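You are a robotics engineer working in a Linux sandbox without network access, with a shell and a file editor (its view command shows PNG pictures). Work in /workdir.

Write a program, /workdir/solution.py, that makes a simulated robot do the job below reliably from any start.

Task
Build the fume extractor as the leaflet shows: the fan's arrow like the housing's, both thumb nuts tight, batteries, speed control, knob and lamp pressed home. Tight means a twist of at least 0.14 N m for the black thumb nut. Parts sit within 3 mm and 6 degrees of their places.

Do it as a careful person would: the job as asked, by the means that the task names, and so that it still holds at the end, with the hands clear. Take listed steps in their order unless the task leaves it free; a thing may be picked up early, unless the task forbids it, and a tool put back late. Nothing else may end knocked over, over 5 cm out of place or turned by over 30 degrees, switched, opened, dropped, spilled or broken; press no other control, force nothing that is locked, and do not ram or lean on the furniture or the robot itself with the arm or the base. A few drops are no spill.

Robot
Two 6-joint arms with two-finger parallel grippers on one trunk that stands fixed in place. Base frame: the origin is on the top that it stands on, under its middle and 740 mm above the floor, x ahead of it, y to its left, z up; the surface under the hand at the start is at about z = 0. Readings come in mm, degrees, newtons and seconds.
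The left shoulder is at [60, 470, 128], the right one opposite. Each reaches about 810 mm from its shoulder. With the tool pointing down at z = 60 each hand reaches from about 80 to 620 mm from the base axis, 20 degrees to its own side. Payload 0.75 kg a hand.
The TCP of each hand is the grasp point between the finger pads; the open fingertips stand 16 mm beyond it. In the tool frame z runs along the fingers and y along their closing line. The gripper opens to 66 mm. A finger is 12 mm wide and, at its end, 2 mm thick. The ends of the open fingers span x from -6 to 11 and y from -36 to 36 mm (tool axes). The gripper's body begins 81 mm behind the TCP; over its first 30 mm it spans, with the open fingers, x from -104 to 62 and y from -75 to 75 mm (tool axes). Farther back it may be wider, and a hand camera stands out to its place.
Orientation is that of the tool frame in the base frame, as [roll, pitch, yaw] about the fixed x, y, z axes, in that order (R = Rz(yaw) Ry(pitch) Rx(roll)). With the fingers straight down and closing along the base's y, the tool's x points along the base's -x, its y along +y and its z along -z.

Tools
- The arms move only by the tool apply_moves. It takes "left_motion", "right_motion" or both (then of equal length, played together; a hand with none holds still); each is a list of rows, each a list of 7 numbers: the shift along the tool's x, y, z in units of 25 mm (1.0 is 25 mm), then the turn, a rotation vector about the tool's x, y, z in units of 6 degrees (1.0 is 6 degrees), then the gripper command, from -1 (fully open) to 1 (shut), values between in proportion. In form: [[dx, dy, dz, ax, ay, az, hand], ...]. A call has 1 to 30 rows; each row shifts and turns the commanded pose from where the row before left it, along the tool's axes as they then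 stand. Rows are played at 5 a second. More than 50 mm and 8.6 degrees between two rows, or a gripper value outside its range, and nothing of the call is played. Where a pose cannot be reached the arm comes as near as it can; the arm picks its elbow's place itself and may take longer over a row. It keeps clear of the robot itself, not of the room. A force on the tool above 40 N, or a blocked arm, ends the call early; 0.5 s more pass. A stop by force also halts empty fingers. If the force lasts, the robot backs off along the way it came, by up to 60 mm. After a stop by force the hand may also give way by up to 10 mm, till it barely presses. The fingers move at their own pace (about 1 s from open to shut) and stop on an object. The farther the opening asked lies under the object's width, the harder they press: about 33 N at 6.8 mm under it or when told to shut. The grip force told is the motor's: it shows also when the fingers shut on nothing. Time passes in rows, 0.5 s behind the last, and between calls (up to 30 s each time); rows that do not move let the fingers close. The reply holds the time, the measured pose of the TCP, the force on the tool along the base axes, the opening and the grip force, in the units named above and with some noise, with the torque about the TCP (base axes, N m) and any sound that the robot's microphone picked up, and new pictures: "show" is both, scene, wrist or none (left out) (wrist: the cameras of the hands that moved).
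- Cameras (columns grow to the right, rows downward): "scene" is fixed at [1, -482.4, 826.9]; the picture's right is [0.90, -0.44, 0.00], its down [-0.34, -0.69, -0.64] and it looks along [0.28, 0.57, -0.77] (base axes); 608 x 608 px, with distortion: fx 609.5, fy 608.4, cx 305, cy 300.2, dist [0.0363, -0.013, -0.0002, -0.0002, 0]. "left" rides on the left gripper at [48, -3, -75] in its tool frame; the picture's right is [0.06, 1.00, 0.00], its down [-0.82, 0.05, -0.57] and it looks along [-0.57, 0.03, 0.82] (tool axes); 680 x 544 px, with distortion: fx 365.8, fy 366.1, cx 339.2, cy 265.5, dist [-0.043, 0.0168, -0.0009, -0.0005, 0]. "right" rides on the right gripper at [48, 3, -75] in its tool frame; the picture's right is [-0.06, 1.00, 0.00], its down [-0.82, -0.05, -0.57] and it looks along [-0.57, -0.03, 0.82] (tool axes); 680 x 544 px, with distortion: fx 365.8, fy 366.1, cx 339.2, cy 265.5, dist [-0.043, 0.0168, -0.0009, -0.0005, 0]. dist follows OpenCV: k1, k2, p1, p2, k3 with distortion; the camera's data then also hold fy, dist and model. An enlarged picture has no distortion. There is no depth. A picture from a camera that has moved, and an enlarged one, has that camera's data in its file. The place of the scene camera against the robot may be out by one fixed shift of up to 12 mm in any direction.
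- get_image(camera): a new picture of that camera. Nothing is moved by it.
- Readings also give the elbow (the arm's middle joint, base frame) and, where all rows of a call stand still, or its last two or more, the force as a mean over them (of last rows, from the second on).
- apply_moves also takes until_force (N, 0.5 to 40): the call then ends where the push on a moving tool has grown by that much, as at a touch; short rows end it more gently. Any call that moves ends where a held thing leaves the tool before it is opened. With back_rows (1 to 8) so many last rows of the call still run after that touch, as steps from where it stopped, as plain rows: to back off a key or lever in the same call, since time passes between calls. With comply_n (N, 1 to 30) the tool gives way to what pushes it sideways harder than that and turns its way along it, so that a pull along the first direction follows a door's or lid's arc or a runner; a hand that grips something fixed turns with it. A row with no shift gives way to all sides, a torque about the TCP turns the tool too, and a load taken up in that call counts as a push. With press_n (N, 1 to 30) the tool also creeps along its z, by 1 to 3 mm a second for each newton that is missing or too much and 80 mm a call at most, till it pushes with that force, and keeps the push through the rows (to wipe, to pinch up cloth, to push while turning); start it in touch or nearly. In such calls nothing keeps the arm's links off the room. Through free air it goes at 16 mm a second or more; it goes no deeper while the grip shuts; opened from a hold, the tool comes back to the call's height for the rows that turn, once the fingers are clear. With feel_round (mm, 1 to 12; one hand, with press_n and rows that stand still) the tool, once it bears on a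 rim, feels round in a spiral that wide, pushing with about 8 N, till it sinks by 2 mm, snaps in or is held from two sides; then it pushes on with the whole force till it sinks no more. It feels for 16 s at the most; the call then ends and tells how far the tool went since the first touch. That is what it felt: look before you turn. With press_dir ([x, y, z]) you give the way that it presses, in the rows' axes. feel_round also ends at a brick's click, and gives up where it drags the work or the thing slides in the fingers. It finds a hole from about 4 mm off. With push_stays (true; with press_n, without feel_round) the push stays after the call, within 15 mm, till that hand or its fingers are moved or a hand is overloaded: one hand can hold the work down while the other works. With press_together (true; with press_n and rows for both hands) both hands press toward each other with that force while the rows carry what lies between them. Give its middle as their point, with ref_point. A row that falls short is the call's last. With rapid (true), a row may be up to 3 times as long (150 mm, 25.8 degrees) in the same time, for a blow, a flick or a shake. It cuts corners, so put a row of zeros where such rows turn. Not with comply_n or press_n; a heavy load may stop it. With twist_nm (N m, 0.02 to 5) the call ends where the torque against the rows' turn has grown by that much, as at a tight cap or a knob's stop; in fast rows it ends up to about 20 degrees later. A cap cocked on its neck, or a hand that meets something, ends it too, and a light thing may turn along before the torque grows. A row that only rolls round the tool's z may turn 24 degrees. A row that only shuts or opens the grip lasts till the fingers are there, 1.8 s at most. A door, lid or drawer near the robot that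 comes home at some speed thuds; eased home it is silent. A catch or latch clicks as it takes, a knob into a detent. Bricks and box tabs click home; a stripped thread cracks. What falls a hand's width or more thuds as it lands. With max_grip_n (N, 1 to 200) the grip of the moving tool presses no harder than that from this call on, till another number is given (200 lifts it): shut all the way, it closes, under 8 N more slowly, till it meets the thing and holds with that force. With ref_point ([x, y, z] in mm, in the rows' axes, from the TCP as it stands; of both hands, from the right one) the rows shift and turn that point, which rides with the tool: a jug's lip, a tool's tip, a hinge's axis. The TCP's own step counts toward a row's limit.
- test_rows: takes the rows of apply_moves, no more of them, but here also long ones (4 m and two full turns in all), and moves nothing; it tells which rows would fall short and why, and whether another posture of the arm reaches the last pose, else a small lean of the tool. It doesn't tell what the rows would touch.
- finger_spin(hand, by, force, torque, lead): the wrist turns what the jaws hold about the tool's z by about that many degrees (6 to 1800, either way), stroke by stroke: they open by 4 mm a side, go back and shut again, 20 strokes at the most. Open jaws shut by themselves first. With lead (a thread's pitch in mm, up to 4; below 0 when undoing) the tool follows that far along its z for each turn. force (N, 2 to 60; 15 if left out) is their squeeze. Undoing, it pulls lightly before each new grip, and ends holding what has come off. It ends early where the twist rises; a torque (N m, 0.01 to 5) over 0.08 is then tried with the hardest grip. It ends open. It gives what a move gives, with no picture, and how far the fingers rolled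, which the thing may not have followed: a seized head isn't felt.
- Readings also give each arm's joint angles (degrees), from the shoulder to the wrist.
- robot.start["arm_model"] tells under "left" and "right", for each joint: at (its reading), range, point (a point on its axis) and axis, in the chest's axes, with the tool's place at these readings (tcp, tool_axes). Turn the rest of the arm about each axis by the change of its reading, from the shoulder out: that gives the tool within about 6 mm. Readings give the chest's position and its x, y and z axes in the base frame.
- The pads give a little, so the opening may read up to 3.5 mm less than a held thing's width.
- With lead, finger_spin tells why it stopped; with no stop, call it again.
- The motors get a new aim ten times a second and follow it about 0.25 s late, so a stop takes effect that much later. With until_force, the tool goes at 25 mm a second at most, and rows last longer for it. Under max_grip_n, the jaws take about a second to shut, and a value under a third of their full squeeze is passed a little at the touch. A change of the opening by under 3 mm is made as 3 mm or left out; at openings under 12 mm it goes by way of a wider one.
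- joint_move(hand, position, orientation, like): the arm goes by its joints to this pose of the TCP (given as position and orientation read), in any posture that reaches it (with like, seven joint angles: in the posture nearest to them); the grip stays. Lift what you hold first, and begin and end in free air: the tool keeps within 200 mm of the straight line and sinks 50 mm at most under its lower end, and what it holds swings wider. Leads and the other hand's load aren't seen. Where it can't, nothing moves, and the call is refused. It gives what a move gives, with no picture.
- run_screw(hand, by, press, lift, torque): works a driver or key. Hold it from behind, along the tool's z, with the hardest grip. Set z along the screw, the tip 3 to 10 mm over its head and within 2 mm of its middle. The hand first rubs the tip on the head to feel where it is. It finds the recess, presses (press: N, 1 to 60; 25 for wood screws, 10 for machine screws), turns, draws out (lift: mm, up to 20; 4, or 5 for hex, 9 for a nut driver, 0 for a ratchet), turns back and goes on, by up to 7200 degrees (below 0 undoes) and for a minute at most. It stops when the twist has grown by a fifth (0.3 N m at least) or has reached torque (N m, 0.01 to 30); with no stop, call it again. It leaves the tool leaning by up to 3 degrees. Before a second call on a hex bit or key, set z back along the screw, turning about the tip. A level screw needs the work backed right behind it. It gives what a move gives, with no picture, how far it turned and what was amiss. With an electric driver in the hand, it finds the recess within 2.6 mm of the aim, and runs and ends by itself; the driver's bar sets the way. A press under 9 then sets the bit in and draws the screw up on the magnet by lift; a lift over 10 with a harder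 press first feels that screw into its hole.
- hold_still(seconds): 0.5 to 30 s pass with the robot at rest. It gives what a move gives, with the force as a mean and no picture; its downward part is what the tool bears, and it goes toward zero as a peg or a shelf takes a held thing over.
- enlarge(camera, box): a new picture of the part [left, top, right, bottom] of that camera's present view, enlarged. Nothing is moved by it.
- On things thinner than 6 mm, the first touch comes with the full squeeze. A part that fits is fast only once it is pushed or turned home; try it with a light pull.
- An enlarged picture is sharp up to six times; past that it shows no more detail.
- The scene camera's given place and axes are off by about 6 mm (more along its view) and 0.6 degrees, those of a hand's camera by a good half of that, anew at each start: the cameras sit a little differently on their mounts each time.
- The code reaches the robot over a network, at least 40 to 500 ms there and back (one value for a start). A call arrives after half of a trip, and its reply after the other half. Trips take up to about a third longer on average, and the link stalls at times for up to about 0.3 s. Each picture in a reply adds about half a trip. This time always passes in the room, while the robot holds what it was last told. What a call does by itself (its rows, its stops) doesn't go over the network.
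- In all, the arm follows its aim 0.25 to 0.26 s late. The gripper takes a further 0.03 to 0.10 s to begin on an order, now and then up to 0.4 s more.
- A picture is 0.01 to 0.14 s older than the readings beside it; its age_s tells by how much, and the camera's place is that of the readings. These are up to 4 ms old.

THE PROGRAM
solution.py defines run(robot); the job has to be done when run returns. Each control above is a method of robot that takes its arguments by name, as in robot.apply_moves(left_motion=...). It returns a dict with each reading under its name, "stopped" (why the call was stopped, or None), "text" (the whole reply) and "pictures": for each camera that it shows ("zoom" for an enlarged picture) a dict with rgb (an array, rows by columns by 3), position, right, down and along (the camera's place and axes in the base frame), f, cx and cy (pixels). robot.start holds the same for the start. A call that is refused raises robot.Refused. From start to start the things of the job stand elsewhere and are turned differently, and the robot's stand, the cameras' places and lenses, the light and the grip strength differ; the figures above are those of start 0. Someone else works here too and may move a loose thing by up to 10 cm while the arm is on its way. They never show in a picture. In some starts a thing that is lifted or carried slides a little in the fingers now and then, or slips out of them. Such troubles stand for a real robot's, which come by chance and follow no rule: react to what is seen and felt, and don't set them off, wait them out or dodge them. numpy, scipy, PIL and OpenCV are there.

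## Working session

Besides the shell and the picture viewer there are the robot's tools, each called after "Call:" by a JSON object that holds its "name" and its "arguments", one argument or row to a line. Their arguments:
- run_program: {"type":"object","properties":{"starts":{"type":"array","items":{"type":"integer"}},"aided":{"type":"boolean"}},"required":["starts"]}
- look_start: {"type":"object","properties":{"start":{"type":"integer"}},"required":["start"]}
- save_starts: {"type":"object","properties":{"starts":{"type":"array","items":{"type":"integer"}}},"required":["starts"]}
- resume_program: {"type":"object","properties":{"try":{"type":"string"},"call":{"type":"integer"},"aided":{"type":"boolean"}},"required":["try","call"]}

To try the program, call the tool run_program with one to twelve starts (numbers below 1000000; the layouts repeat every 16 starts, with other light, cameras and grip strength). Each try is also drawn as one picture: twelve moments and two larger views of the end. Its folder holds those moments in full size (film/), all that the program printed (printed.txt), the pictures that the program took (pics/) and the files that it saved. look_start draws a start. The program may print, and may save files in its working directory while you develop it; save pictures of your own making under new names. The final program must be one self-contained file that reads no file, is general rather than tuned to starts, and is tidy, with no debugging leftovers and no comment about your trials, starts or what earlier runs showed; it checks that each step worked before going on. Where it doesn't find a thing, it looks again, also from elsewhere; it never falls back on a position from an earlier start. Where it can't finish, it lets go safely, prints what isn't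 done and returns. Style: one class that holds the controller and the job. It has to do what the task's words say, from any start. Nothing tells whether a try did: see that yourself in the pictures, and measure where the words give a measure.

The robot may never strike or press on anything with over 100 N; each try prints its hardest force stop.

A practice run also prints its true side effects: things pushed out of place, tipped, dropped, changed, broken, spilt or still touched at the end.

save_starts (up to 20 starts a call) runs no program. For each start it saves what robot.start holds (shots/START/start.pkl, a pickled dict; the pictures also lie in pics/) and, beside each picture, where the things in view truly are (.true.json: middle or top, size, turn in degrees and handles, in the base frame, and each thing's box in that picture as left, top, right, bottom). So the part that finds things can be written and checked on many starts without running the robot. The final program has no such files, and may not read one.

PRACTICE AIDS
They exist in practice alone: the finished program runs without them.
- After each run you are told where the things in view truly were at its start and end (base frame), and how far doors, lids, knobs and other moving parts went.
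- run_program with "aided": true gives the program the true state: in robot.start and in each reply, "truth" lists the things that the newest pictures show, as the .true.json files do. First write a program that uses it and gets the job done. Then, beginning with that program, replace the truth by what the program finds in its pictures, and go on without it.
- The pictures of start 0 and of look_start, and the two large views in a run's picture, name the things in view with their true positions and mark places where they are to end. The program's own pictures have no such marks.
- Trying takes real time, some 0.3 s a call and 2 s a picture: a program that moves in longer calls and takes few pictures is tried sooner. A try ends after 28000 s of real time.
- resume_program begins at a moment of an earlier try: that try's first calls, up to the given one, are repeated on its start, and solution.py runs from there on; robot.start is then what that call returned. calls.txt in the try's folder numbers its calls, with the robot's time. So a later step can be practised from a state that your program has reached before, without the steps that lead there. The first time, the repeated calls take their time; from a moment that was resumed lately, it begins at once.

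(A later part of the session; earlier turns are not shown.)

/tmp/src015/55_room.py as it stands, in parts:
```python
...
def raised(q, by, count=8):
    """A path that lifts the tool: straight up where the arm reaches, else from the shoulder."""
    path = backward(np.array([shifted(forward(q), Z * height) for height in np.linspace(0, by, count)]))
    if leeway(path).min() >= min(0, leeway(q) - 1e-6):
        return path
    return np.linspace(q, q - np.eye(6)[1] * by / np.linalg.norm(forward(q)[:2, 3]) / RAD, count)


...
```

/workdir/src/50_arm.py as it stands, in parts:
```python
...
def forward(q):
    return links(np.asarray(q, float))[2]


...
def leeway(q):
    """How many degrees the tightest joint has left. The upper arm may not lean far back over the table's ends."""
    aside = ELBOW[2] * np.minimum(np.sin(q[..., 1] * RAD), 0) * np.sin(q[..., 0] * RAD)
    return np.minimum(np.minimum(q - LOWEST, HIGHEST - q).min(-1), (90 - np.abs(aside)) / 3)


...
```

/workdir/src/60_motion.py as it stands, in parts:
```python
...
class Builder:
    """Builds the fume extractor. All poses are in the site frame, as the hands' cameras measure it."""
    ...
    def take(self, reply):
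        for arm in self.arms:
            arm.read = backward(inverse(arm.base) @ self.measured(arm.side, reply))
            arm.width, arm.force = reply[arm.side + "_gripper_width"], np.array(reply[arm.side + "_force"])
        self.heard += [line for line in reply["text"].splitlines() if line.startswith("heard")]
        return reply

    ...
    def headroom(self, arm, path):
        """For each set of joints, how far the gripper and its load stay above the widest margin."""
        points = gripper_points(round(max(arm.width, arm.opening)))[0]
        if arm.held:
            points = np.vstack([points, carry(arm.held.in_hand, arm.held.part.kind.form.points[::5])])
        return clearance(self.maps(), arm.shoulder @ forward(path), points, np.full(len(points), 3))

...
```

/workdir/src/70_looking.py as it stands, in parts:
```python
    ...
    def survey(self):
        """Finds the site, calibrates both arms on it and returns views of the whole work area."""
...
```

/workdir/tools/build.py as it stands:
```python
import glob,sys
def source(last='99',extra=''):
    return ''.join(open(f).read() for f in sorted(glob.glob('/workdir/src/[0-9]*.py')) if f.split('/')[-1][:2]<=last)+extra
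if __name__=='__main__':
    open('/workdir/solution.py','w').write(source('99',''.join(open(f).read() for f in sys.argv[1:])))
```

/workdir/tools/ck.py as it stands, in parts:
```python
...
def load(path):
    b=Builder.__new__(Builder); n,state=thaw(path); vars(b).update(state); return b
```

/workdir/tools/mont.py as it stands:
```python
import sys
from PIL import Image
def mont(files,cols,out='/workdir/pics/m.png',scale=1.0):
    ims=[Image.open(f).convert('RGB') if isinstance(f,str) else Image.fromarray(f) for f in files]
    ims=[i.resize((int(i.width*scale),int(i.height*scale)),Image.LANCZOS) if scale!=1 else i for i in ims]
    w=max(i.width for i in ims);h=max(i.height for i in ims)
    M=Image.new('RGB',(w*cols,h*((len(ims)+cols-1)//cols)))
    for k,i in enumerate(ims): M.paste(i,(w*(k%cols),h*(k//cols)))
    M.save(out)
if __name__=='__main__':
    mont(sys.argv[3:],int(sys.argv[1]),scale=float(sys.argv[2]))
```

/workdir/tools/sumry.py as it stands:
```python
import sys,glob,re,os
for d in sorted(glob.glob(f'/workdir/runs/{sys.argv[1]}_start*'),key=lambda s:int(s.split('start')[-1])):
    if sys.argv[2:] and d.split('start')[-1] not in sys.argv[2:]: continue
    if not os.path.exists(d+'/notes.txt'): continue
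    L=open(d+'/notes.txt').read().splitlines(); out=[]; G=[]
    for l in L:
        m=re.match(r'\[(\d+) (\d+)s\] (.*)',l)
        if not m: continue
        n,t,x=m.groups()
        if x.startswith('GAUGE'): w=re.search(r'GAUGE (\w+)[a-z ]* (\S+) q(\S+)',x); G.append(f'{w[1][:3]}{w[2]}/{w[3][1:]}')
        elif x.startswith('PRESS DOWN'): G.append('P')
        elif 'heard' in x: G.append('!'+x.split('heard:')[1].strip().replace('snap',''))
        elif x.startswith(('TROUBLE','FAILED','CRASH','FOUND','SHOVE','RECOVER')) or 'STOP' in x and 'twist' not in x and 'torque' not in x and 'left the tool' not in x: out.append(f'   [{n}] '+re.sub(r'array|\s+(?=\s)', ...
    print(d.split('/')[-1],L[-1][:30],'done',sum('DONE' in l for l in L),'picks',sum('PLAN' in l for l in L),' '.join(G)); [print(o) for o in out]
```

```bash
cd /workdir && python3 tools/sumry.py 015 | cut -c1-230; grep -h "no free way" runs/015*/notes.txt | cut -c1-200
```

```text
015_start0 [33 79s] look l 0.68 [-0.88 -0 done 0 picks 0 
015_start1 [1301 3418s] END done 7 picks 29 fan-0.0/.42 fle-1.2/.81 ple-1.1/.80 car-0.7/.80 gri1.8/.36 gri-1.3/.50 lid0.4/.73 thu4.5/.31 !thud bat-10.4/.77 P bat-8.7/.61 P
   [370] TROUBLE in advance Lost('the thumb nut is not on its stud') ['advance', 'tighten']
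   [373] RECOVER thumb nut (([ 44.8, -0.3, 124.5]), ([0. , 0.01, 1. ]))
   [377] FOUND thumb nut (([-183.9, 387.9, 11.7]), ([-0.48, 0.47, 0.74]))
   [380] TROUBLE in pick Lost('the thumb nut is not where it was') ['pick', 'sight_part']
   [383] RECOVER thumb nut (([ 77.6, -259.2, 14.5]), ([-0.67, 0.35, 0.65]))
   [387] FOUND thumb nut (([ 78.2, -272.4, 14.1]), ([-0., 0., 1.]))
   [426] TROUBLE in advance Trouble('a straight move is out of reach') ['enter', 'line_up', 'settle', 'glide']
   [471] TROUBLE in gauge Lost('the thumb nut is not in its seat') ['gauge']
   [471] FAILED 7 the thumb nut could not be fitted
   [474] TROUBLE in pick Lost('the thumb nut is not where it was') ['pick', 'sight_part']
   [477] RECOVER thumb nut (([ 44.4, -0.6, 127.3]), ([-0. , 0.01, 1. ]))
   [513] TROUBLE in examine Trouble("a place can't be looked at") ['examine', 'look_at']
   [513] RECOVER thumb nut (([-282.4, -388. , 11.7]), ([ 0. , -0.72, 0.69]))
   [515] TROUBLE in examine Trouble("a place can't be looked at") ['examine', 'look_at']
   [515] RECOVER thumb nut (([-307.3, -398.7, 10.5]), ([0.88, 0.48, 0. ]))
   [521] FOUND thumb nut (([ -19. , -132.9, 17.6]), ([ 0.83, -0.02, 0.56]))
   [523] TROUBLE in pick Lost('the thumb nut is not where it was') ['pick', 'sight_part']
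   [523] FAILED 8 the thumb nut could not be fitted
   [595] TROUBLE in gauge Lost('the battery is not in its seat') ['gauge']
   [598] RECOVER battery (([-79.3, 26.2, 42.7]), ([0. , 0.01, 1. ]))
   [603] FOUND battery (([-78.3, 29.3, 43. ]), ([ 0., -0., 1.]))
   [637] TROUBLE in gauge Lost('the battery is not in its seat') ['gauge']
   [637] RECOVER battery (([-79.4, 32.9, 41.8]), ([-0., -0., 1.]))
   [641] FOUND battery (([-79.6, 32.7, 41.7]), ([ 0.01, -0.01, 1. ]))
   [676] TROUBLE in gauge Lost('the battery is not in its seat') ['gauge']
   [676] RECOVER battery (([-79.8, 30.4, 41.8]), ([-0.01, -0. , 1. ]))
   [680] FOUND battery (([-79.4, 36.3, 40.7]), ([-0. , 0.01, 1. ]))
   [748] TROUBLE in gauge Lost('the battery is not in its seat') ['gauge']
   [748] FAILED 9 the battery could not be fitted
   [781] TROUBLE in gauge Lost('the battery is not in its seat') ['gauge']
   [781] RECOVER battery (([-79.2, 73.8, 41.7]), ([0.01, 0. , 1. ]))
   [783] FOUND battery (([-78.7, 73. , 52.7]), ([-0.01, -0. , 1. ]))
   [791] TROUBLE in gauge Lost('the battery is not in its seat') ['gauge']
   [791] RECOVER battery (([-78.7, 73. , 52.7]), ([-0.01, -0. , 1. ]))
   [795] FOUND battery (([-78.8, 72.6, 52.6]), ([-0.03, -0.02, 1. ]))
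   [803] TROUBLE in gauge Lost('the battery is not in its seat') ['gauge']
   [803] RECOVER battery (([-78.8, 72.6, 52.6]), ([-0.03, -0.02, 1. ]))
   [805] FOUND battery (([-78.8, 73.7, 52.2]), ([-0. , 0.04, 1. ]))
   [814] TROUBLE in gauge Lost('the battery is not in its seat') ['gauge']
   [814] FAILED 10 the battery could not be fitted
   [848] TROUBLE in gauge Lost('the speed control is not in its seat') ['gauge']
   [848] RECOVER speed control (([-79.2, -21.1, 29.6]), ([-0.01, -0. , 1. ]))
   [851] FOUND speed control (([-79. , -21.2, 28.5]), ([-0., 0., 1.]))
   [884] TROUBLE in gauge Lost('the speed control is not in its seat') ['gauge']
   [884] RECOVER speed control (([-77.5, -21.1, 28.8]), ([-0.01, -0.02, 1. ]))
   [889] FOUND speed control (([-77.7, -21.5, 28.5]), ([-0., 0., 1.]))
   [931] TROUBLE in gauge Lost('the speed control is not in its seat') ['gauge']
   [931] RECOVER speed control (([-77.3, -18.8, 28.5]), ([-0.01, -0.01, 1. ]))
   [936] FOUND speed control (([-79.1, -20.9, 37.2]), ([-0.01, -0.01, 1. ]))
   [945] TROUBLE in gauge Lost('the speed control is not in its seat') ['gauge']
   [945] FAILED 11 the speed control could not be fitted
   [956] TROUBLE in pick Trouble('the fingers do not get to the lamp') ['pick']
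   [995] TROUBLE in gauge Lost('the lamp is not in its seat') ['gauge']
   [995] RECOVER lamp (([-75.5, -66.6, 51.4]), ([-0.03, -0.03, 1. ]))
   [1062] TROUBLE in recover Trouble("the lamp can't be found") ['recover']
   [1062] RECOVER lamp None
   [1072] FOUND lamp (([-77.6, -67.4, 44.9]), ([-0.01, -0. , 1. ]))
   [1080] TROUBLE in gauge Lost('the lamp is not in its seat') ['gauge']
   [1080] FAILED 12 the lamp could not be fitted
   [1083] TROUBLE in pick Lost('the knob is not where it was') ['pick', 'sight_part']
   [1086] RECOVER knob (([ 81.9, -101. , 16. ]), ([0., 0., 1.]))
   [1155] TROUBLE in recover Trouble("the knob can't be found") ['recover']
   [1155] RECOVER knob None
   [1226] TROUBLE in recover Trouble("the knob can't be found") ['recover']
   [1226] RECOVER knob None
   [1299] TROUBLE in recover Trouble("the knob can't be found") ['recover']
   [1299] FAILED 13 the knob could not be fitted
015_start2 [37 84s]   at hint grille 0.43 done 0 picks 0 
015_start3 [1323 2367s] END done 12 picks 23 fan-0.3/.44 fle-0.5/.67 ple-1.3/.79 car-0.7/.80 gri2.0/.25 P gri-0.6/.41 gri-0.9/.42 lid0.4/.70 thu4.3/.35 thu0.1/.27 thu-0.2/.42 thu6.3/.37 bat8.1/.63 P ! / stopped in row 9 (left hand
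   [195] TROUBLE in gauge Lost('the grille is not in its seat') ['gauge']
   [195] RECOVER grille (([ 0.4, 54.8, 63. ]), ([0.01, 0.02, 1. ]))
   [199] FOUND grille (([-0.6, 55.1, 61. ]), ([-0.01, -0.01, 1. ]))
   [384] TROUBLE in advance Lost('the thumb nut is not on its stud') ['advance', 'over', 'tighten']
   [387] RECOVER thumb nut (([ 44.7, -0.1, 124.3]), ([-0. , 0.01, 1. ]))
   [391] FOUND thumb nut (([ 44.9, 0.3, 120. ]), ([0., 0., 1.]))
   [451] TROUBLE in advance Lost('the thumb nut is not on its stud') ['advance', 'over', 'tighten']
   [454] RECOVER thumb nut (([ 45.1, 0.8, 120.1]), ([-0., 0., 1.]))
   [458] FOUND thumb nut (([ 44.5, -0.4, 119.9]), ([0., 0., 1.]))
   [518] TROUBLE in gauge Lost('the thumb nut is not in its seat') ['gauge']
   [521] RECOVER thumb nut (([ 44.1, -1. , 119.8]), ([-0.01, -0.01, 1. ]))
   [523] TROUBLE in examine Trouble("a place can't be looked at") ['examine', 'look_at']
   [523] FAILED 7 the thumb nut could not be fitted
   [631] TROUBLE in advance Lost('the thumb nut is not on its stud') ['advance', 'over', 'tighten']
   [634] RECOVER thumb nut (([-44.2, 0.2, 126.3]), ([0., 0., 1.]))
   [636] FOUND thumb nut (([-104.6, 73.5, 18.5]), ([1. , 0.03, 0. ]))
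   [636] SHOVE (([-104.6, 73.5, 18.5]), ([1. , 0.03, 0. ]))
   [636] TROUBLE in shove Trouble("the thumb nut lies where it can't be grasped") ['shove']
   [636] SHOVE (([-104.6, 73.5, 18.5]), ([1. , 0.03, 0. ]))
   [636] TROUBLE in shove Trouble("the thumb nut lies where it can't be grasped") ['shove']
   [636] SHOVE (([-104.6, 73.5, 18.5]), ([1. , 0.03, 0. ]))
   [636] TROUBLE in shove Trouble("the thumb nut lies where it can't be grasped") ['shove']
   [636] FAILED 8 the thumb nut could not be fitted
   [767] TROUBLE in advance Trouble('the battery does not go into its seat') ['advance', 'carry_out', 'insert', 'enter']
   [873] TROUBLE in advance Trouble('the battery does not go into its seat') ['advance', 'carry_out', 'insert', 'enter']
   [970] TROUBLE in advance Trouble('the battery jams on the way into its seat') ['advance', 'carry_out', 'insert', 'lower']
   [1014]  STOP apply_moves stopped in row 9 (left hand): the force on the tool passed its limit at 40 N (the readings are from after the stop); the commanded pose is now the measu
   [1135] TROUBLE in pick Lost('the lamp is not where it was') ['pick', 'sight_part']
   [1138] RECOVER lamp (([-107.6, -239.7, 16.2]), ([0.09, 0.99, 0.07]))
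   [1142] FOUND lamp (([ -46.3, -170.5, 16.2]), ([1. , 0. , 0.07]))
   [1278] TROUBLE in advance Trouble('the knob does not go into its seat') ['advance', 'carry_out', 'insert', 'enter']
015_start4 [820 1702s] END done 8 picks 23 fle-0.7/.75 ple-1.0/.81 car0.5/.77 gri-0.5/.68 lid0.7/.67 bat2.9/.69 P ! bat0.6/.63 ! bat-0.4/.63 lam1.7/.53 P ! lam0.7/.60
   [62] TROUBLE in stand_up Lost('the fan did not stand up') ['stand_up', 'tip_up']
   [62] RECOVER fan (([-130.4, 156.7, 45.7]), ([-0. , -1. , 0.06]))
   [66] FOUND fan (([-208.2, 426.9, 41.6]), ([-0.12, 0.01, 0.99]))
   [77] SHOVE (([-208.2, 427. , 41.5]), ([-0.65, 0.75, -0.09]))
   [77] TROUBLE in shove Trouble("the fan lies where it can't be grasped") ['shove']
   [87] SHOVE (([-208.2, 427. , 41.5]), ([-0.65, 0.75, -0.09]))
   [87] TROUBLE in shove Trouble("the fan lies where it can't be grasped") ['shove']
   [97] SHOVE (([-208.2, 427. , 41.5]), ([-0.65, 0.75, -0.09]))
   [97] TROUBLE in shove Trouble("the fan lies where it can't be grasped") ['shove']
   [97] FAILED 0 the fan could not be fitted
   [183] TROUBLE in pick Lost('the grille is not where it was') ['pick', 'sight_part']
   [186] RECOVER grille (([ 60.1, 355.2, 58.7]), ([ 0., -0., 1.]))
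   [188] FOUND grille (([222.6, 282. , 2.1]), ([-0.02, -1. , -0.01]))
   [212] SHOVE (([222.6, 282. , 2.1]), ([-0.02, -1. , -0.01]))
   [212] TROUBLE in shove Trouble("the grille lies where it can't be grasped") ['shove']
   [212] SHOVE (([222.6, 282. , 2.1]), ([-0.02, -1. , -0.01]))
   [212] TROUBLE in shove Trouble("the grille lies where it can't be grasped") ['shove']
   [212] SHOVE (([222.6, 282. , 2.1]), ([-0.02, -1. , -0.01]))
   [212] TROUBLE in shove Trouble("the grille lies where it can't be grasped") ['shove']
   [212] SHOVE (([222.6, 282. , 2.1]), ([-0.02, -1. , -0.01]))
   [212] TROUBLE in shove Trouble("the grille lies where it can't be grasped") ['shove']
   [212] FAILED 5 the grille could not be fitted
   [313] TROUBLE in gauge Lost('the thumb nut is not in its seat') ['gauge']
   [313] RECOVER thumb nut (([ 43.5, 2.5, 128.8]), ([-0., -0., 1.]))
   [315] FOUND thumb nut (([193.2, 25.9, 10.5]), ([-0.05, 1. , 0. ]))
   [426] TROUBLE in advance Trouble('the thumb nut does not go into its seat') ['advance', 'carry_out', 'insert', 'enter']
   [437] SHOVE (([-222.6, 5.5, 3.6]), ([-0.01, -0. , 1. ]))
   [541] TROUBLE in advance Trouble('the thumb nut does not go into its seat') ['advance', 'carry_out', 'insert', 'enter']
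   [543] TROUBLE in back_off Trouble('there is no free way for the arm') ['put_down', 'bring', 'travel', 'route']
   [543] FAILED 7 the thumb nut could not be fitted
   [545] TROUBLE in back_off Trouble('there is no free way for the arm') ['put_down', 'bring', 'travel', 'route']
   [545] SHOVE (([193.2, 25.9, 10.5]), ([-0.05, 1. , 0. ]))
   [545] TROUBLE in shove Trouble("the thumb nut lies where it can't be grasped") ['shove']
   [547] TROUBLE in back_off Trouble('there is no free way for the arm') ['put_down', 'bring', 'travel', 'route']
   [549] TROUBLE in back_off Trouble('there is no free way for the arm') ['put_down', 'bring', 'travel', 'route']
   [551] TROUBLE in back_off Trouble('there is no free way for the arm') ['put_down', 'bring', 'travel', 'route']
   [551] FAILED 8 the thumb nut could not be fitted
   [553] TROUBLE in back_off Trouble('there is no free way for the arm') ['put_down', 'bring', 'travel', 'route']
   [670] TROUBLE in pick Lost('the speed control is not where it was') ['pick', 'sight_part']
   [673] RECOVER speed control (([-203.3, -64.3, 13.1]), ([ 0.98, 0.22, -0.01]))
   [677] FOUND speed control (([-204.3, -63.4, 13. ]), ([ 0.98, 0.2 , -0. ]))
   [681] TROUBLE in pick Lost('the speed control is not where it was') ['pick', 'sight_part']
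   [684] RECOVER speed control (([-203.5, -64.1, 13.4]), ([ 0.98, 0.22, -0.01]))
   [688] FOUND speed control (([-206.4, -60.7, 11.7]), ([ 0.97, 0.22, -0.11]))
   [688] SHOVE (([-206.4, -60.7, 11.7]), ([ 0.97, 0.22, -0.11]))
   [719] TROUBLE in pick Lost('the speed control is not where it was') ['pick', 'sight_part']
   [719] RECOVER speed control (([ -64.8, -154.6, 21. ]), ([ 0.5 , -0.87, 0. ]))
   [723] FOUND speed control (([ -65. , -154.2, 21. ]), ([ 0.5 , -0.87, -0. ]))
   [726] TROUBLE in pick Lost('the speed control is not where it was') ['pick', 'sight_part']
   [726] FAILED 11 the speed control could not be fitted
   [812] TROUBLE in gauge Lost('the knob is not in its seat') ['gauge']
   [812] RECOVER knob (([-76.1, -21. , 26.7]), ([-0.01, -0.02, 1. ]))
   [818] FOUND knob (([-75.5, -21.6, 25.8]), ([ 0.04, -0.06, 1. ]))
   [818] SHOVE (([-75.5, -21.6, 25.8]), ([ 0.04, -0.06, 1. ]))
   [818] TROUBLE in shove Trouble("the knob lies where it can't be grasped") ['shove']
   [818] SHOVE (([-75.5, -21.6, 25.8]), ([ 0.04, -0.06, 1. ]))
   [818] TROUBLE in shove Trouble("the knob lies where it can't be grasped") ['shove']
   [818] SHOVE (([-75.5, -21.6, 25.8]), ([ 0.04, -0.06, 1. ]))
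   [818] TROUBLE in shove Trouble("the knob lies where it can't be grasped") ['shove']
   [818] FAILED 13 the knob could not be fitted
015_start6 [38 96s]   at hint grille 0.50 done 0 picks 0 
015_start8 [28 68s] look l 0.81 [ 1.21 -0 done 0 picks 0 
015_start10 [74 239s] END done 0 picks 52 
   [51] RECOVER fan None
   [71] TROUBLE in recover Trouble('there is no free way for the arm') ['recover', 'scan', 'travel', 'route']
   [74] RECOVER fan None
   [74] TROUBLE in recover Trouble('there is no free way for the arm') ['recover', 'scan', 'travel', 'route']
   [74] RECOVER fan None
   [74] TROUBLE in recover Trouble('there is no free way for the arm') ['recover', 'scan', 'travel', 'route']
   [74] RECOVER fan None
   [74] TROUBLE in recover Trouble('there is no free way for the arm') ['recover', 'scan', 'travel', 'route']
   [74] FAILED 0 the fan could not be fitted
   [74] TROUBLE in pick Trouble('there is no free way for the arm') ['pick', 'travel', 'route']
   [74] TROUBLE in pick Trouble('there is no free way for the arm') ['pick', 'travel', 'route']
   [74] TROUBLE in pick Trouble('there is no free way for the arm') ['pick', 'travel', 'route']
   [74] TROUBLE in pick Trouble('there is no free way for the arm') ['pick', 'travel', 'route']
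   [74] FAILED 1 the fleece filter could not be fitted
   [74] TROUBLE in pick Trouble('there is no free way for the arm') ['pick', 'travel', 'route']
   [74] TROUBLE in pick Trouble('there is no free way for the arm') ['pick', 'travel', 'route']
   [74] TROUBLE in pick Trouble('there is no free way for the arm') ['pick', 'travel', 'route']
   [74] TROUBLE in pick Trouble('there is no free way for the arm') ['pick', 'travel', 'route']
   [74] FAILED 2 the pleated filter could not be fitted
   [74] TROUBLE in pick Trouble('there is no free way for the arm') ['pick', 'travel', 'route']
   [74] TROUBLE in pick Trouble('there is no free way for the arm') ['pick', 'travel', 'route']
   [74] TROUBLE in pick Trouble('there is no free way for the arm') ['pick', 'travel', 'route']
   [74] TROUBLE in pick Trouble('there is no free way for the arm') ['pick', 'travel', 'route']
   [74] FAILED 3 the carbon filter could not be fitted
   [74] TROUBLE in pick Trouble('there is no free way for the arm') ['pick', 'travel', 'route']
   [74] TROUBLE in pick Trouble('there is no free way for the arm') ['pick', 'travel', 'route']
< truncated lines 193-208 >
...e('there is no free way for the arm') ['pick', 'use', 'travel', 'route']
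   [74] TROUBLE in pick Trouble('there is no free way for the arm') ['pick', 'use', 'travel', 'route']
   [74] FAILED 7 the thumb nut could not be fitted
   [74] TROUBLE in pick Trouble('there is no free way for the arm') ['pick', 'use', 'travel', 'route']
   [74] TROUBLE in pick Trouble('there is no free way for the arm') ['pick', 'use', 'travel', 'route']
   [74] TROUBLE in pick Trouble('there is no free way for the arm') ['pick', 'use', 'travel', 'route']
   [74] TROUBLE in pick Trouble('there is no free way for the arm') ['pick', 'use', 'travel', 'route']
   [74] FAILED 8 the thumb nut could not be fitted
   [74] TROUBLE in pick Trouble('there is no free way for the arm') ['pick', 'use', 'travel', 'route']
   [74] TROUBLE in pick Trouble('there is no free way for the arm') ['pick', 'use', 'travel', 'route']
   [74] TROUBLE in pick Trouble('there is no free way for the arm') ['pick', 'use', 'travel', 'route']
   [74] TROUBLE in pick Trouble('there is no free way for the arm') ['pick', 'use', 'travel', 'route']
   [74] FAILED 9 the battery could not be fitted
   [74] TROUBLE in pick Trouble('there is no free way for the arm') ['pick', 'use', 'travel', 'route']
   [74] TROUBLE in pick Trouble('there is no free way for the arm') ['pick', 'use', 'travel', 'route']
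   [74] TROUBLE in pick Trouble('there is no free way for the arm') ['pick', 'use', 'travel', 'route']
   [74] TROUBLE in pick Trouble('there is no free way for the arm') ['pick', 'use', 'travel', 'route']
   [74] FAILED 10 the battery could not be fitted
   [74] TROUBLE in pick Trouble('there is no free way for the arm') ['pick', 'use', 'travel', 'route']
   [74] TROUBLE in pick Trouble('there is no free way for the arm') ['pick', 'use', 'travel', 'route']
   [74] TROUBLE in pick Trouble('there is no free way for the arm') ['pick', 'use', 'travel', 'route']
   [74] TROUBLE in pick Trouble('there is no free way for the arm') ['pick', 'use', 'travel', 'route']
   [74] FAILED 11 the speed control could not be fitted
   [74] TROUBLE in pick Trouble('there is no free way for the arm') ['pick', 'use', 'travel', 'route']
   [74] TROUBLE in pick Trouble('there is no free way for the arm') ['pick', 'use', 'travel', 'route']
   [74] TROUBLE in pick Trouble('there is no free way for the arm') ['pick', 'use', 'travel', 'route']
   [74] TROUBLE in pick Trouble('there is no free way for the arm') ['pick', 'use', 'travel', 'route']
   [74] FAILED 12 the lamp could not be fitted
   [74] TROUBLE in pick Trouble('there is no free way for the arm') ['pick', 'travel', 'route']
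   [74] TROUBLE in pick Trouble('there is no free way for the arm') ['pick', 'travel', 'route']
   [74] TROUBLE in pick Trouble('there is no free way for the arm') ['pick', 'travel', 'route']
   [74] TROUBLE in pick Trouble('there is no free way for the arm') ['pick', 'travel', 'route']
   [74] FAILED 13 the knob could not be fitted
   [74] TROUBLE in withdraw Trouble('there is no free way for the arm') ['withdraw', 'travel', 'route']
   [74] TROUBLE in withdraw Trouble('there is no free way for the arm') ['withdraw', 'travel', 'route']
   [74] TROUBLE in withdraw Trouble('there is no free way for the arm') ['withdraw', 'travel', 'route']
015_start11 [36 80s]   at hint grille 0.44 done 0 picks 0 
015_start13 [37 97s]   at hint grille 0.43 done 0 picks 0 
015_start14 [969 2168s] END done 10 picks 27 fan0.3/.49 fle-1.0/.84 ple-1.3/.84 car-0.8/.82 gri0.6/.36 gri-0.7/.44 lid0.4/.76 thu4.5/.37 thu1.0/.42 bat3.4/.73 P ! bat-0.3/.73 bat5.0/.79 P ! bat-0.3/.84 lam2.5/.69 P ! lam1.0/.68
   [69] RECOVER thumb nut None
   [72] FOUND thumb nut (([-229.6, -31.5, 11.9]), ([ 0.65, -0.27, 0.71]))
   [72] RECOVER fan None
   [128] FOUND fan (([-155. , 304.4, 40. ]), ([-0., -0., 1.]))
   [329] TROUBLE in pick Lost('the thumb nut is not where it was') ['pick', 'sight_part']
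   [332] RECOVER thumb nut (([-228.5, -34.4, 11.7]), ([ 0.65, -0.27, 0.71]))
   [337] FOUND thumb nut (([-236.5, -32.3, 6.1]), ([ 0., -0., 1.]))
   [515] TROUBLE in advance Trouble('the thumb nut is not tight') ['advance', 'tighten']
   [545] TROUBLE in gauge Lost('the thumb nut is not in its seat') ['gauge']
   [545] RECOVER thumb nut (([ 44.7, 0.3, 121. ]), ([-0., 0., 1.]))
   [547] TROUBLE in examine Trouble("a place can't be looked at") ['examine', 'look_at']
   [547] FAILED 7 the thumb nut could not be fitted
   [569] TROUBLE in examine Trouble('there is no free way for the arm') ['examine', 'look_at', 'travel', 'route']
   [572] SHOVE (([-210.8, -2.6, 3. ]), ([-0. , 0.01, 1. ]))
   [572] TROUBLE in shove Trouble('there is no free way for the arm') ['slide', 'use', 'travel', 'route']
   [575] SHOVE (([-210.8, -2.6, 3. ]), ([-0. , 0.01, 1. ]))
   [575] TROUBLE in shove Trouble('there is no free way for the arm') ['shove', 'slide', 'travel', 'route']
   [578] SHOVE (([-210.8, -2.6, 3. ]), ([-0. , 0.01, 1. ]))
   [578] TROUBLE in shove Trouble('there is no free way for the arm') ['shove', 'slide', 'travel', 'route']
   [578] FAILED 8 the thumb nut could not be fitted
   [581] TROUBLE in pick Trouble('there is no free way for the arm') ['pick', 'travel', 'route']
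   [584] TROUBLE in pick Trouble('there is no free way for the arm') ['pick', 'travel', 'route']
   [613] TROUBLE in pick Lost('the battery is not where it was') ['pick', 'sight_part']
   [613] RECOVER battery (([-236.4, 157.1, 37.1]), ([-0.04, 0. , 1. ]))
   [617] FOUND battery (([-224.4, 161. , 35. ]), ([-0., -0., 1.]))
   [669] TROUBLE in pick Lost('the battery is not where it was') ['pick', 'sight_part']
   [672] RECOVER battery (([124.4, -83.8, 22.5]), ([-0.98, -0.18, -0.04]))
   [676] FOUND battery (([117.6, -81.7, 18. ]), ([-0.99, -0.15, -0. ]))
   [776] TROUBLE in pick Lost('the speed control is not where it was') ['pick', 'sight_part']
   [779] RECOVER speed control (([-246.4, -141.7, 11. ]), ([ 1. , -0. , 0.02]))
   [783] FOUND speed control (([-246.8, -134.5, 13. ]), ([1. , 0.01, 0. ]))
   [785] TROUBLE in pick Lost('the speed control is not where it was') ['pick', 'sight_part']
   [785] RECOVER speed control (([-246.8, -134.5, 13. ]), ([1. , 0.01, 0. ]))
   [789] FOUND speed control (([-242.2, -135.1, 13. ]), ([ 1. , -0.01, 0. ]))
   [791] TROUBLE in pick Lost('the speed control is not where it was') ['pick', 'sight_part']
   [791] RECOVER speed control (([-242.2, -135.1, 13. ]), ([ 1. , -0.01, 0. ]))
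   [795] FOUND speed control (([-246.1, -137.6, 13. ]), ([1. , 0.02, 0. ]))
   [799] TROUBLE in pick Lost('the speed control is not where it was') ['pick', 'sight_part']
   [799] FAILED 11 the speed control could not be fitted
   [875] TROUBLE in advance Trouble('the lamp does not go into its seat') ['advance', 'carry_out', 'insert', 'enter']
   [959] TROUBLE in gauge Lost('the knob is not in its seat') ['gauge']
   [962] RECOVER knob (([-77.7, -18.5, 33.6]), ([-0.01, -0.01, 1. ]))
   [967] FOUND knob (([-75.9, -20.3, 25.8]), ([-0.03, 0.02, 1. ]))
   [967] SHOVE (([-75.9, -20.3, 25.8]), ([-0.03, 0.02, 1. ]))
   [967] TROUBLE in shove Trouble("the knob lies where it can't be grasped") ['shove']
   [967] SHOVE (([-75.9, -20.3, 25.8]), ([-0.03, 0.02, 1. ]))
   [967] TROUBLE in shove Trouble("the knob lies where it can't be grasped") ['shove']
   [967] SHOVE (([-75.9, -20.3, 25.8]), ([-0.03, 0.02, 1. ]))
   [967] TROUBLE in shove Trouble("the knob lies where it can't be grasped") ['shove']
   [967] FAILED 13 the knob could not be fitted
015_start15 [40 99s] look l 0.86 [-0.47 -0 done 0 picks 0 
[71 229s] TROUBLE in recover Trouble('there is no free way for the arm') ['recover', 'scan', 'travel', 'route']
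[74 239s] TROUBLE in recover Trouble('there is no free way for the arm') ['recover', 'scan', 'travel', 'route']
[74 239s] TROUBLE in recover Trouble('there is no free way for the arm') ['recover', 'scan', 'travel', 'route']
[74 239s] TROUBLE in recover Trouble('there is no free way for the arm') ['recover', 'scan', 'travel', 'route']
[74 239s] TROUBLE in pick Trouble('there is no free way for the arm') ['pick', 'travel', 'route']
[74 239s] TROUBLE in pick Trouble('there is no free way for the arm') ['pick', 'travel', 'route']
[74 239s] TROUBLE in pick Trouble('there is no free way for the arm') ['pick', 'travel', 'route']
[74 239s] TROUBLE in pick Trouble('there is no free way for the arm') ['pick', 'travel', 'route']
[74 239s] TROUBLE in pick Trouble('there is no free way for the arm') ['pick', 'travel', 'route']
[74 239s] TROUBLE in pick Trouble('there is no free way for the arm') ['pick', 'travel', 'route']
[74 239s] TROUBLE in pick Trouble('there is no free way for the arm') ['pick', 'travel', 'route']
[74 239s] TROUBLE in pick Trouble('there is no free way for the arm') ['pick', 'travel', 'route']
[74 239s] TROUBLE in pick Trouble('there is no free way for the arm') ['pick', 'travel', 'route']
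[74 239s] TROUBLE in pick Trouble('there is no free way for the arm') ['pick', 'travel', 'route']
[74 239s] TROUBLE in pick Trouble('there is no free way for the arm') ['pick', 'travel', 'route']
[74 239s] TROUBLE in pick Trouble('there is no free way for the arm') ['pick', 'travel', 'route']
[74 239s] TROUBLE in pick Trouble('there is no free way for the arm') ['pick', 'travel', 'route']
[74 239s] TROUBLE in pick Trouble('there is no free way for the arm') ['pick', 'travel', 'route']
[74 239s] TROUBLE in pick Trouble('there is no free way for the arm') ['pick', 'travel', 'route']
[74 239s] TROUBLE in pick Trouble('there is no free way for the arm') ['pick', 'travel', 'route']
[74 239s] TROUBLE in pick Trouble('there is no free way for the arm') ['pick', 'travel', 'route']
[74 239s] TROUBLE in pick Trouble('there is no free way for the arm') ['pick', 'travel', 'route']
[74 239s] TROUBLE in pick Trouble('there is no free way for the arm') ['pick', 'travel', 'route']
[74 239s] TROUBLE in pick Trouble('there is no free way for the arm') ['pick', 'travel', 'route']
[74 239s] TROUBLE in pick Trouble('there is no free way for the arm') ['pick', 'travel', 'route']
[74 239s] TROUBLE in pick Trouble('there is no free way for the arm') ['pick', 'travel', 'route']
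[74 239s] TROUBLE in pick Trouble('there is no free way for the arm') ['pick', 'travel', 'route']
[74 239s] TROUBLE in pick Trouble('there is no free way for the arm') ['pick', 'travel', 'route']
[74 239s] TROUBLE in pick Trouble('there is no free way for the arm') ['pick', 'use', 'travel', 'route']
[74 239s] TROUBLE in pick Trouble('there is no free way for the arm') ['pick', 'use', 'travel', 'route']
[74 239s] TROUBLE in pick Trouble('there is no free way for the arm') ['pick', 'use', 'travel', 'route']
[74 239s] TROUBLE in pick Trouble('there is no free way for the arm') ['pick', 'use', 'travel', 'route']
[74 239s] TROUBLE in pick Trouble('there is no free way for the arm') ['pick', 'use', 'travel', 'route']
[74 239s] TROUBLE in pick Trouble('there is no free way for the arm') ['pick', 'use', 'travel', 'route']
[74 239s] TROUBLE in pick Trouble('there is no free way for the arm') ['pick', 'use', 'travel', 'route']
[74 239s] TROUBLE in pick Trouble('there is no free way for the arm') ['pick', 'use', 'travel', 'route']
[74 239s] TROUBLE in pick Trouble('there is no free way for the arm') ['pick', 'use', 'travel', 'route']
[74 239s] TROUBLE in pick Trouble('there is no free way for the arm') ['pick', 'use', 'travel', 'route']
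[74 239s] TROUBLE in pick Trouble('there is no free way for the arm') ['pick', 'use', 'travel', 'route']
[74 239s] TROUBLE in pick Trouble('there is no free way for the arm') ['pick', 'use', 'travel', 'route']
[74 239s] TROUBLE in pick Trouble('there is no free way for the arm') ['pick', 'use', 'travel', 'route']
[74 239s] TROUBLE in pick Trouble('there is no free way for the arm') ['pick', 'use', 'travel', 'route']
[74 239s] TROUBLE in pick Trouble('there is no free way for the arm') ['pick', 'use', 'travel', 'route']
[74 239s] TROUBLE in pick Trouble('there is no free way for the arm') ['pick', 'use', 'travel', 'route']
[74 239s] TROUBLE in pick Trouble('there is no free way for the arm') ['pick', 'use', 'travel', 'route']
[74 239s] TROUBLE in pick Trouble('there is no free way for the arm') ['pick', 'use', 'travel', 'route']
[74 239s] TROUBLE in pick Trouble('there is no free way for the arm') ['pick', 'use', 'travel', 'route']
[74 239s] TROUBLE in pick Trouble('there is no free way for the arm') ['pick', 'use', 'travel', 'route']
[74 239s] TROUBLE in pick Trouble('there is no free way for the arm') ['pick', 'use', 'travel', 'route']
[74 239s] TROUBLE in pick Trouble('there is no free way for the arm') ['pick', 'use', 'travel', 'route']
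[74 239s] TROUBLE in pick Trouble('there is no free way for the arm') ['pick', 'use', 'travel', 'route']
[74 239s] TROUBLE in pick Trouble('there is no free way for the arm') ['pick', 'use', 'travel', 'route']
[74 239s] TROUBLE in pick Trouble('there is no free way for the arm') ['pick', 'travel', 'route']
[74 239s] TROUBLE in pick Trouble('there is no free way for the arm') ['pick', 'travel', 'route']
[74 239s] TROUBLE in pick Trouble('there is no free way for the arm') ['pick', 'travel', 'route']
[74 239s] TROUBLE in pick Trouble('there is no free way for the arm') ['pick', 'travel', 'route']
[74 239s] TROUBLE in withdraw Trouble('there is no free way for the arm') ['withdraw', 'travel', 'route']
[74 239s] TROUBLE in withdraw Trouble('there is no free way for the arm') ['withdraw', 'travel', 'route']
[74 239s] TROUBLE in withdraw Trouble('there is no free way for the arm') ['withdraw', 'travel', 'route']
[569 1304s] TROUBLE in examine Trouble('there is no free way for the arm') ['examine', 'look_at', 'travel', 'route']
[572 1310s] TROUBLE in shove Trouble('there is no free way for the arm') ['slide', 'use', 'travel', 'route']
[575 1317s] TROUBLE in shove Trouble('there is no free way for the arm') ['shove', 'slide', 'travel', 'route']
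[578 1324s] TROUBLE in shove Trouble('there is no free way for the arm') ['shove', 'slide', 'travel', 'route']
[581 1332s] TROUBLE in pick Trouble('there is no free way for the arm') ['pick', 'travel', 'route']
[584 1341s] TROUBLE in pick Trouble('there is no free way for the arm') ['pick', 'travel', 'route']
[543 1066s] TROUBLE in back_off Trouble('there is no free way for the arm') ['put_down', 'bring', 'travel', 'route']
[545 1070s] TROUBLE in back_off Trouble('there is no free way for the arm') ['put_down', 'bring', 'travel', 'route']
[547 1075s] TROUBLE in back_off Trouble('there is no free way for the arm') ['put_down', 'bring', 'travel', 'route']
[549 1078s] TROUBLE in back_off Trouble('there is no free way for the arm') ['put_down', 'bring', 'travel', 'route']
[551 1082s] TROUBLE in back_off Trouble('there is no free way for the arm') ['put_down', 'bring', 'travel', 'route']
[553 1086s] TROUBLE in back_off Trouble('there is no free way for the arm') ['put_down', 'bring', 'travel', 'route']
```

```bash
cd /workdir && python3 - <<'E'
import re
s=open('tools/sumry.py').read()
s=s.replace("[print(o) for o in out]","last=None\n    for o in out:\n        k=o.split('] ',1)[1][:60]\n        if k!=last: print(o)\n        last=k").replace("' '.join(G)); last","' '.join(G)); last")
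open('tools/sumry.py','w').write(s)
E
cat tools/plantest.py | head -40; cat > /tmp/a.py <<'E'
exec(open('/workdir/tools/lib.py').read())
class Stop(Exception): pass
class B(Builder):
    def regain_aim(s,arm): pass
    def follow(s,arm,path,**k): arm.read=path[-1]; return dict(stopped=None)
    def look(s,arm): raise Stop
    def route(s,arm,a,g):
        try: return super().route(arm,a,g)
        except Trouble:
            print(arm.side,a,g,s.headroom(arm,np.array([a,g])),leeway(a),(arm.shoulder@forward(a))[:3,3],(arm.shoulder@forward(g))[:3,3])
            for q in (a,g): print([(by,leeway(raised(q,by)[-1]).round(),s.headroom(arm,raised(q,by)[-1:])[0].round()) for by in (0,15,50,105,190,250)])
            raise
for n in range(16):
    b=B(Record(start=pickle.load(open(f'/workdir/shots/{n}/start.pkl','rb'))))
    q=[a.read.copy() for a in b.arms]
    try: b.survey()
    except Stop: print(n,'ok',q[0].round(),q[1].round(),[b.headroom(a,x[None]).round() for a,x in zip(b.arms,q)])
    except Trouble as e: print(n,e)
E
python3 /tmp/a.py
```

```text
exec(open('/workdir/tools/findtest.py').read().split("if __name__")[0])
def builder(s,fresh=False):
    views,arms=load(s);b=Builder.__new__(Builder);b.random=np.random.default_rng(0);b.arms=arms;b.cached_maps=(None,None);b.parts=[]
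    b.housing=np.eye(4);b.site=SITE
    site=inverse(arms[0].shoulder@inverse(arms[0].base))
    stands = [(inverse(site)[:3, 3], 60, 700)] + [(arm.shoulder[:3, 3], 110, 190) for arm in arms]
    b.furniture = [lathe([(radius, 0), (radius, top)], "black", *place[:2]) for place, radius, top in stands]
    b.furniture += [box(205 + 15 * i, 400, -330, 330, 0, 30 * (i + 1), "white") for i in range(10)]+[box(-100, 200, -640, BOARD.y0 - 30, 0, 90, "blue")]
    b.ground=np.where(heights_at(height_maps(b.furniture), 1, SEARCH_GRID) == 0, ground_level(SEARCH_GRID), np.nan)
    f=f'/tmp/parts{s}.pkl'
    if fresh or not os.path.exists(f):
        b.examine=lambda part:print('[ex',part.kind.name,end='] ') or True;b.inventory(views)
        p=b.parts[0]
        if p.pose is not None: p.pose=arrow_turn(views_of(views,FAN,carry(p.pose,FAN.middle),b.bodies(p),3),FAN,p.pose,b.bodies(p))[0]
        pickle.dump([p.pose for p in b.parts],open(f,'wb'))
    b.parts=[Record(kind=k,pose=p,fitted=False,origin=None) for (k,_),p in zip(STEPS,pickle.load(open(f,'rb')))]
    return b
if __name__=='__main__':
  for s in map(int,sys.argv[1:]):
    t0=time.time();print(s,end=': ');b=builder(s,True);T=truth(s)
    for p in b.parts:
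        if p.pose is None: print('MISSING',p.kind.name,end=' ');continue
        m=carry(p.pose,p.kind.middle);d,tl=min([(np.linalg.norm(m-c),t['tilt']) for k,c,t in T if k is p.kind]+[(999,0)])
        tilt=angle_between(p.pose[:3,2],Z)
        if d<999 and (d>2 or abs(tilt-tl)>5) and p.kind not in (FAN,GRILLE) or 2<d<999 and p.kind is FAN: print(f'{p.kind.name} d{d:.1f} t{tilt:.0f}/{tl}',end=' ')
    print(round(time.time()-t0),'s')
0 ok [-22. -16.  95.  -0. 102. -22.] [ 64.  46.  14.   0. 121.  63.] [array([238.]), array([89.])]
1 ok [-24.  -8.  95.   0.  93. -24.] [ 56.  40.  25.   0. 116.  55.] [array([194.]), array([140.])]
2 ok [-24.   4.  82.   0.  95. -24.] [ 63.  34.  37.   0. 110.  62.] [array([208.]), array([89.])]
3 ok [-37.  -6.  94.   0.  93. -37.] [ 63.  33.  39.   0. 110.  62.] [array([193.]), array([90.])]
4 ok [-49.  -0.  78.  -0. 103. -49.] [ 63.  35.  36.   0. 111.  62.] [array([241.]), array([121.])]
5 ok [-37.  -7.  82.   0. 106. -37.] [ 0. -4. 99. -0. 85. -0.] [array([258.]), array([87.])]
6 ok [-40.   5.  81.  -0.  95. -40.] [ 53.  23.  55.   0. 103.  53.] [array([210.]), array([185.])]
7 ok [-27. -11.  98.   0.  93. -27.] [ 0. -4. 99. -0. 86. -0.] [array([194.]), array([86.])]
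8 ok [-21.   3.  83.  -0.  95. -21.] [ 61.  24.  49.   0. 108.  61.] [array([193.]), array([147.])]
9 ok [-38.  -3.  81.  -0. 103. -38.] [ 62.  37.  23.   0. 121.  62.] [array([240.]), array([162.])]
10 ok [-37.  -5.  83.   0. 103. -37.] [ 0. -4. 99. -0. 86.  0.] [array([242.]), array([87.])]
11 ok [-30.  -8.  78.   0. 111. -30.] [ 0. -4. 99.  0. 86.  0.] [array([284.]), array([87.])]
12 ok [-33.   3.  83.   0.  95. -33.] [ 55.  38.  30.   0. 113.  55.] [array([210.]), array([140.])]
13 ok [-49.  -3.  73.   0. 111. -49.] [ 63.  35.  36.   0. 111.  62.] [array([280.]), array([90.])]
14 ok [-49.  -2.  80.  -0. 103. -49.] [ 56.  46.  14.   0. 121.  55.] [array([243.]), array([136.])]
15 ok [-50.  11.  65.   0. 106. -50.] [ 53.  24.  54.   0. 103.  53.] [array([235.]), array([141.])]
```

```bash
cd /workdir && cat > /tmp/b.py <<'E'
exec(open('/workdir/tools/lib.py').read())
log=pickle.load(open('/workdir/runs/016_start14/log.pkl','rb'))
for n,k,r in log: print(n,[ (a,len(b) if hasattr(b,'__len__') else b) for a,b in k.items()],r['left_joint angles'],r['right_joint angles'],r['right_position'],r['stopped'])
b=Builder(Record(start=pickle.load(open(f'/workdir/shots/14/start.pkl','rb'))))
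class Stop(Exception): pass
b.regain_aim=lambda arm:0
def follow(arm,path,**k): b.take(log[-1][2]); return dict(stopped=None)
b.follow=follow
f=b.route
def route(arm,a,g):
    print(arm.side,a,g,b.headroom(arm,np.array([a,g])),leeway(a),(arm.shoulder@forward(a))[:3,3],(arm.shoulder@forward(g))[:3,3])
    for q in (a,g): print([(by,leeway(raised(q,by)[-1]).round(),b.headroom(arm,raised(q,by)[-1:])[0].round()) for by in (0,15,50,105,190,250)])
    return f(arm,a,g)
b.route=route;b.look=lambda arm:sys.exit()
b.survey()
E
python3 /tmp/b.py 2>&1 | tail -20 | cut -c1-330
```

```text
joint_move [('hand', 4), ('position', 3), ('orientation', 3), ('like', 7)] [48.9, -2.0, 0.0, 79.7, 0.2, 103.6, 48.8] [55.8, 46.3, 0.0, 13.5, 0.0, 121.5, 55.3] [348.4, -46.2, 243.6] None
apply_moves [('left_motion', 9)] [0.3, -37.8, 0.0, 117.6, -0.2, 100.5, 0.1] [55.8, 46.4, 0.0, 13.2, 0.0, 121.6, 55.3] [348.4, -46.2, 243.9] None
joint_move [('hand', 5), ('position', 3), ('orientation', 3), ('like', 7)] [0.3, -37.8, 0.0, 117.6, -0.2, 100.5, 0.1] [55.8, 46.5, 0.0, 12.6, 0.1, 122.0, 55.3] [348.3, -46.4, 245.8] None
left [-48.97  -2.01  79.68  -0.   103.39 -48.86] [  0. -38. 118.   0. 100.   0.] [163.31 122.93] 18.606981162675538 [-43.31 176.09 294.3 ] [-101.07  432.89  253.43]
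[(0, np.float64(19.0), np.float64(163.0)), (15, np.float64(16.0), np.float64(178.0)), (50, np.float64(8.0), np.float64(213.0)), (105, np.float64(4.0), np.float64(250.0)), (190, np.float64(-12.0), np.float64(258.0)), (250, np.float64(-23.0), np.float64(248.0))]
[(0, np.float64(22.0), np.float64(123.0)), (15, np.float64(19.0), np.float64(138.0)), (50, np.float64(13.0), np.float64(173.0)), (105, np.float64(3.0), np.float64(228.0)), (190, np.float64(-22.0), np.float64(105.0)), (250, np.float64(-44.0), np.float64(73.0))]
right [ 55.76  47.18  11.22  -0.02 122.68  55.25] [ 64.88  38.56  31.64   2.41 104.64  65.57] [114.71  80.16] -6.781917045749699 [ 16.   -86.9  245.76] [-51.38 -21.88 228.38]
[(0, np.float64(-7.0), np.float64(115.0)), (15, np.float64(-7.0), np.float64(125.0)), (50, np.float64(-7.0), np.float64(149.0)), (105, np.float64(-7.0), np.float64(211.0)), (190, np.float64(-7.0), np.float64(282.0)), (250, np.float64(-7.0), np.float64(328.0))]
[(0, np.float64(14.0), np.float64(80.0)), (15, np.float64(2.0), np.float64(95.0)), (50, np.float64(14.0), np.float64(132.0)), (105, np.float64(14.0), np.float64(191.0)), (190, np.float64(14.0), np.float64(264.0)), (250, np.float64(14.0), np.float64(311.0))]
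Traceback (most recent call last):
  File "/tmp/b.py", line 15, in <module>
    b.survey()
    ~~~~~~~~^^
  File "<string>", line 1474, in survey
  File "<string>", line 1419, in look_at
  File "<string>", line 1314, in travel
  File "/tmp/b.py", line 13, in route
    return f(arm,a,g)
  File "<string>", line 1307, in route
Trouble: there is no free way for the arm
```

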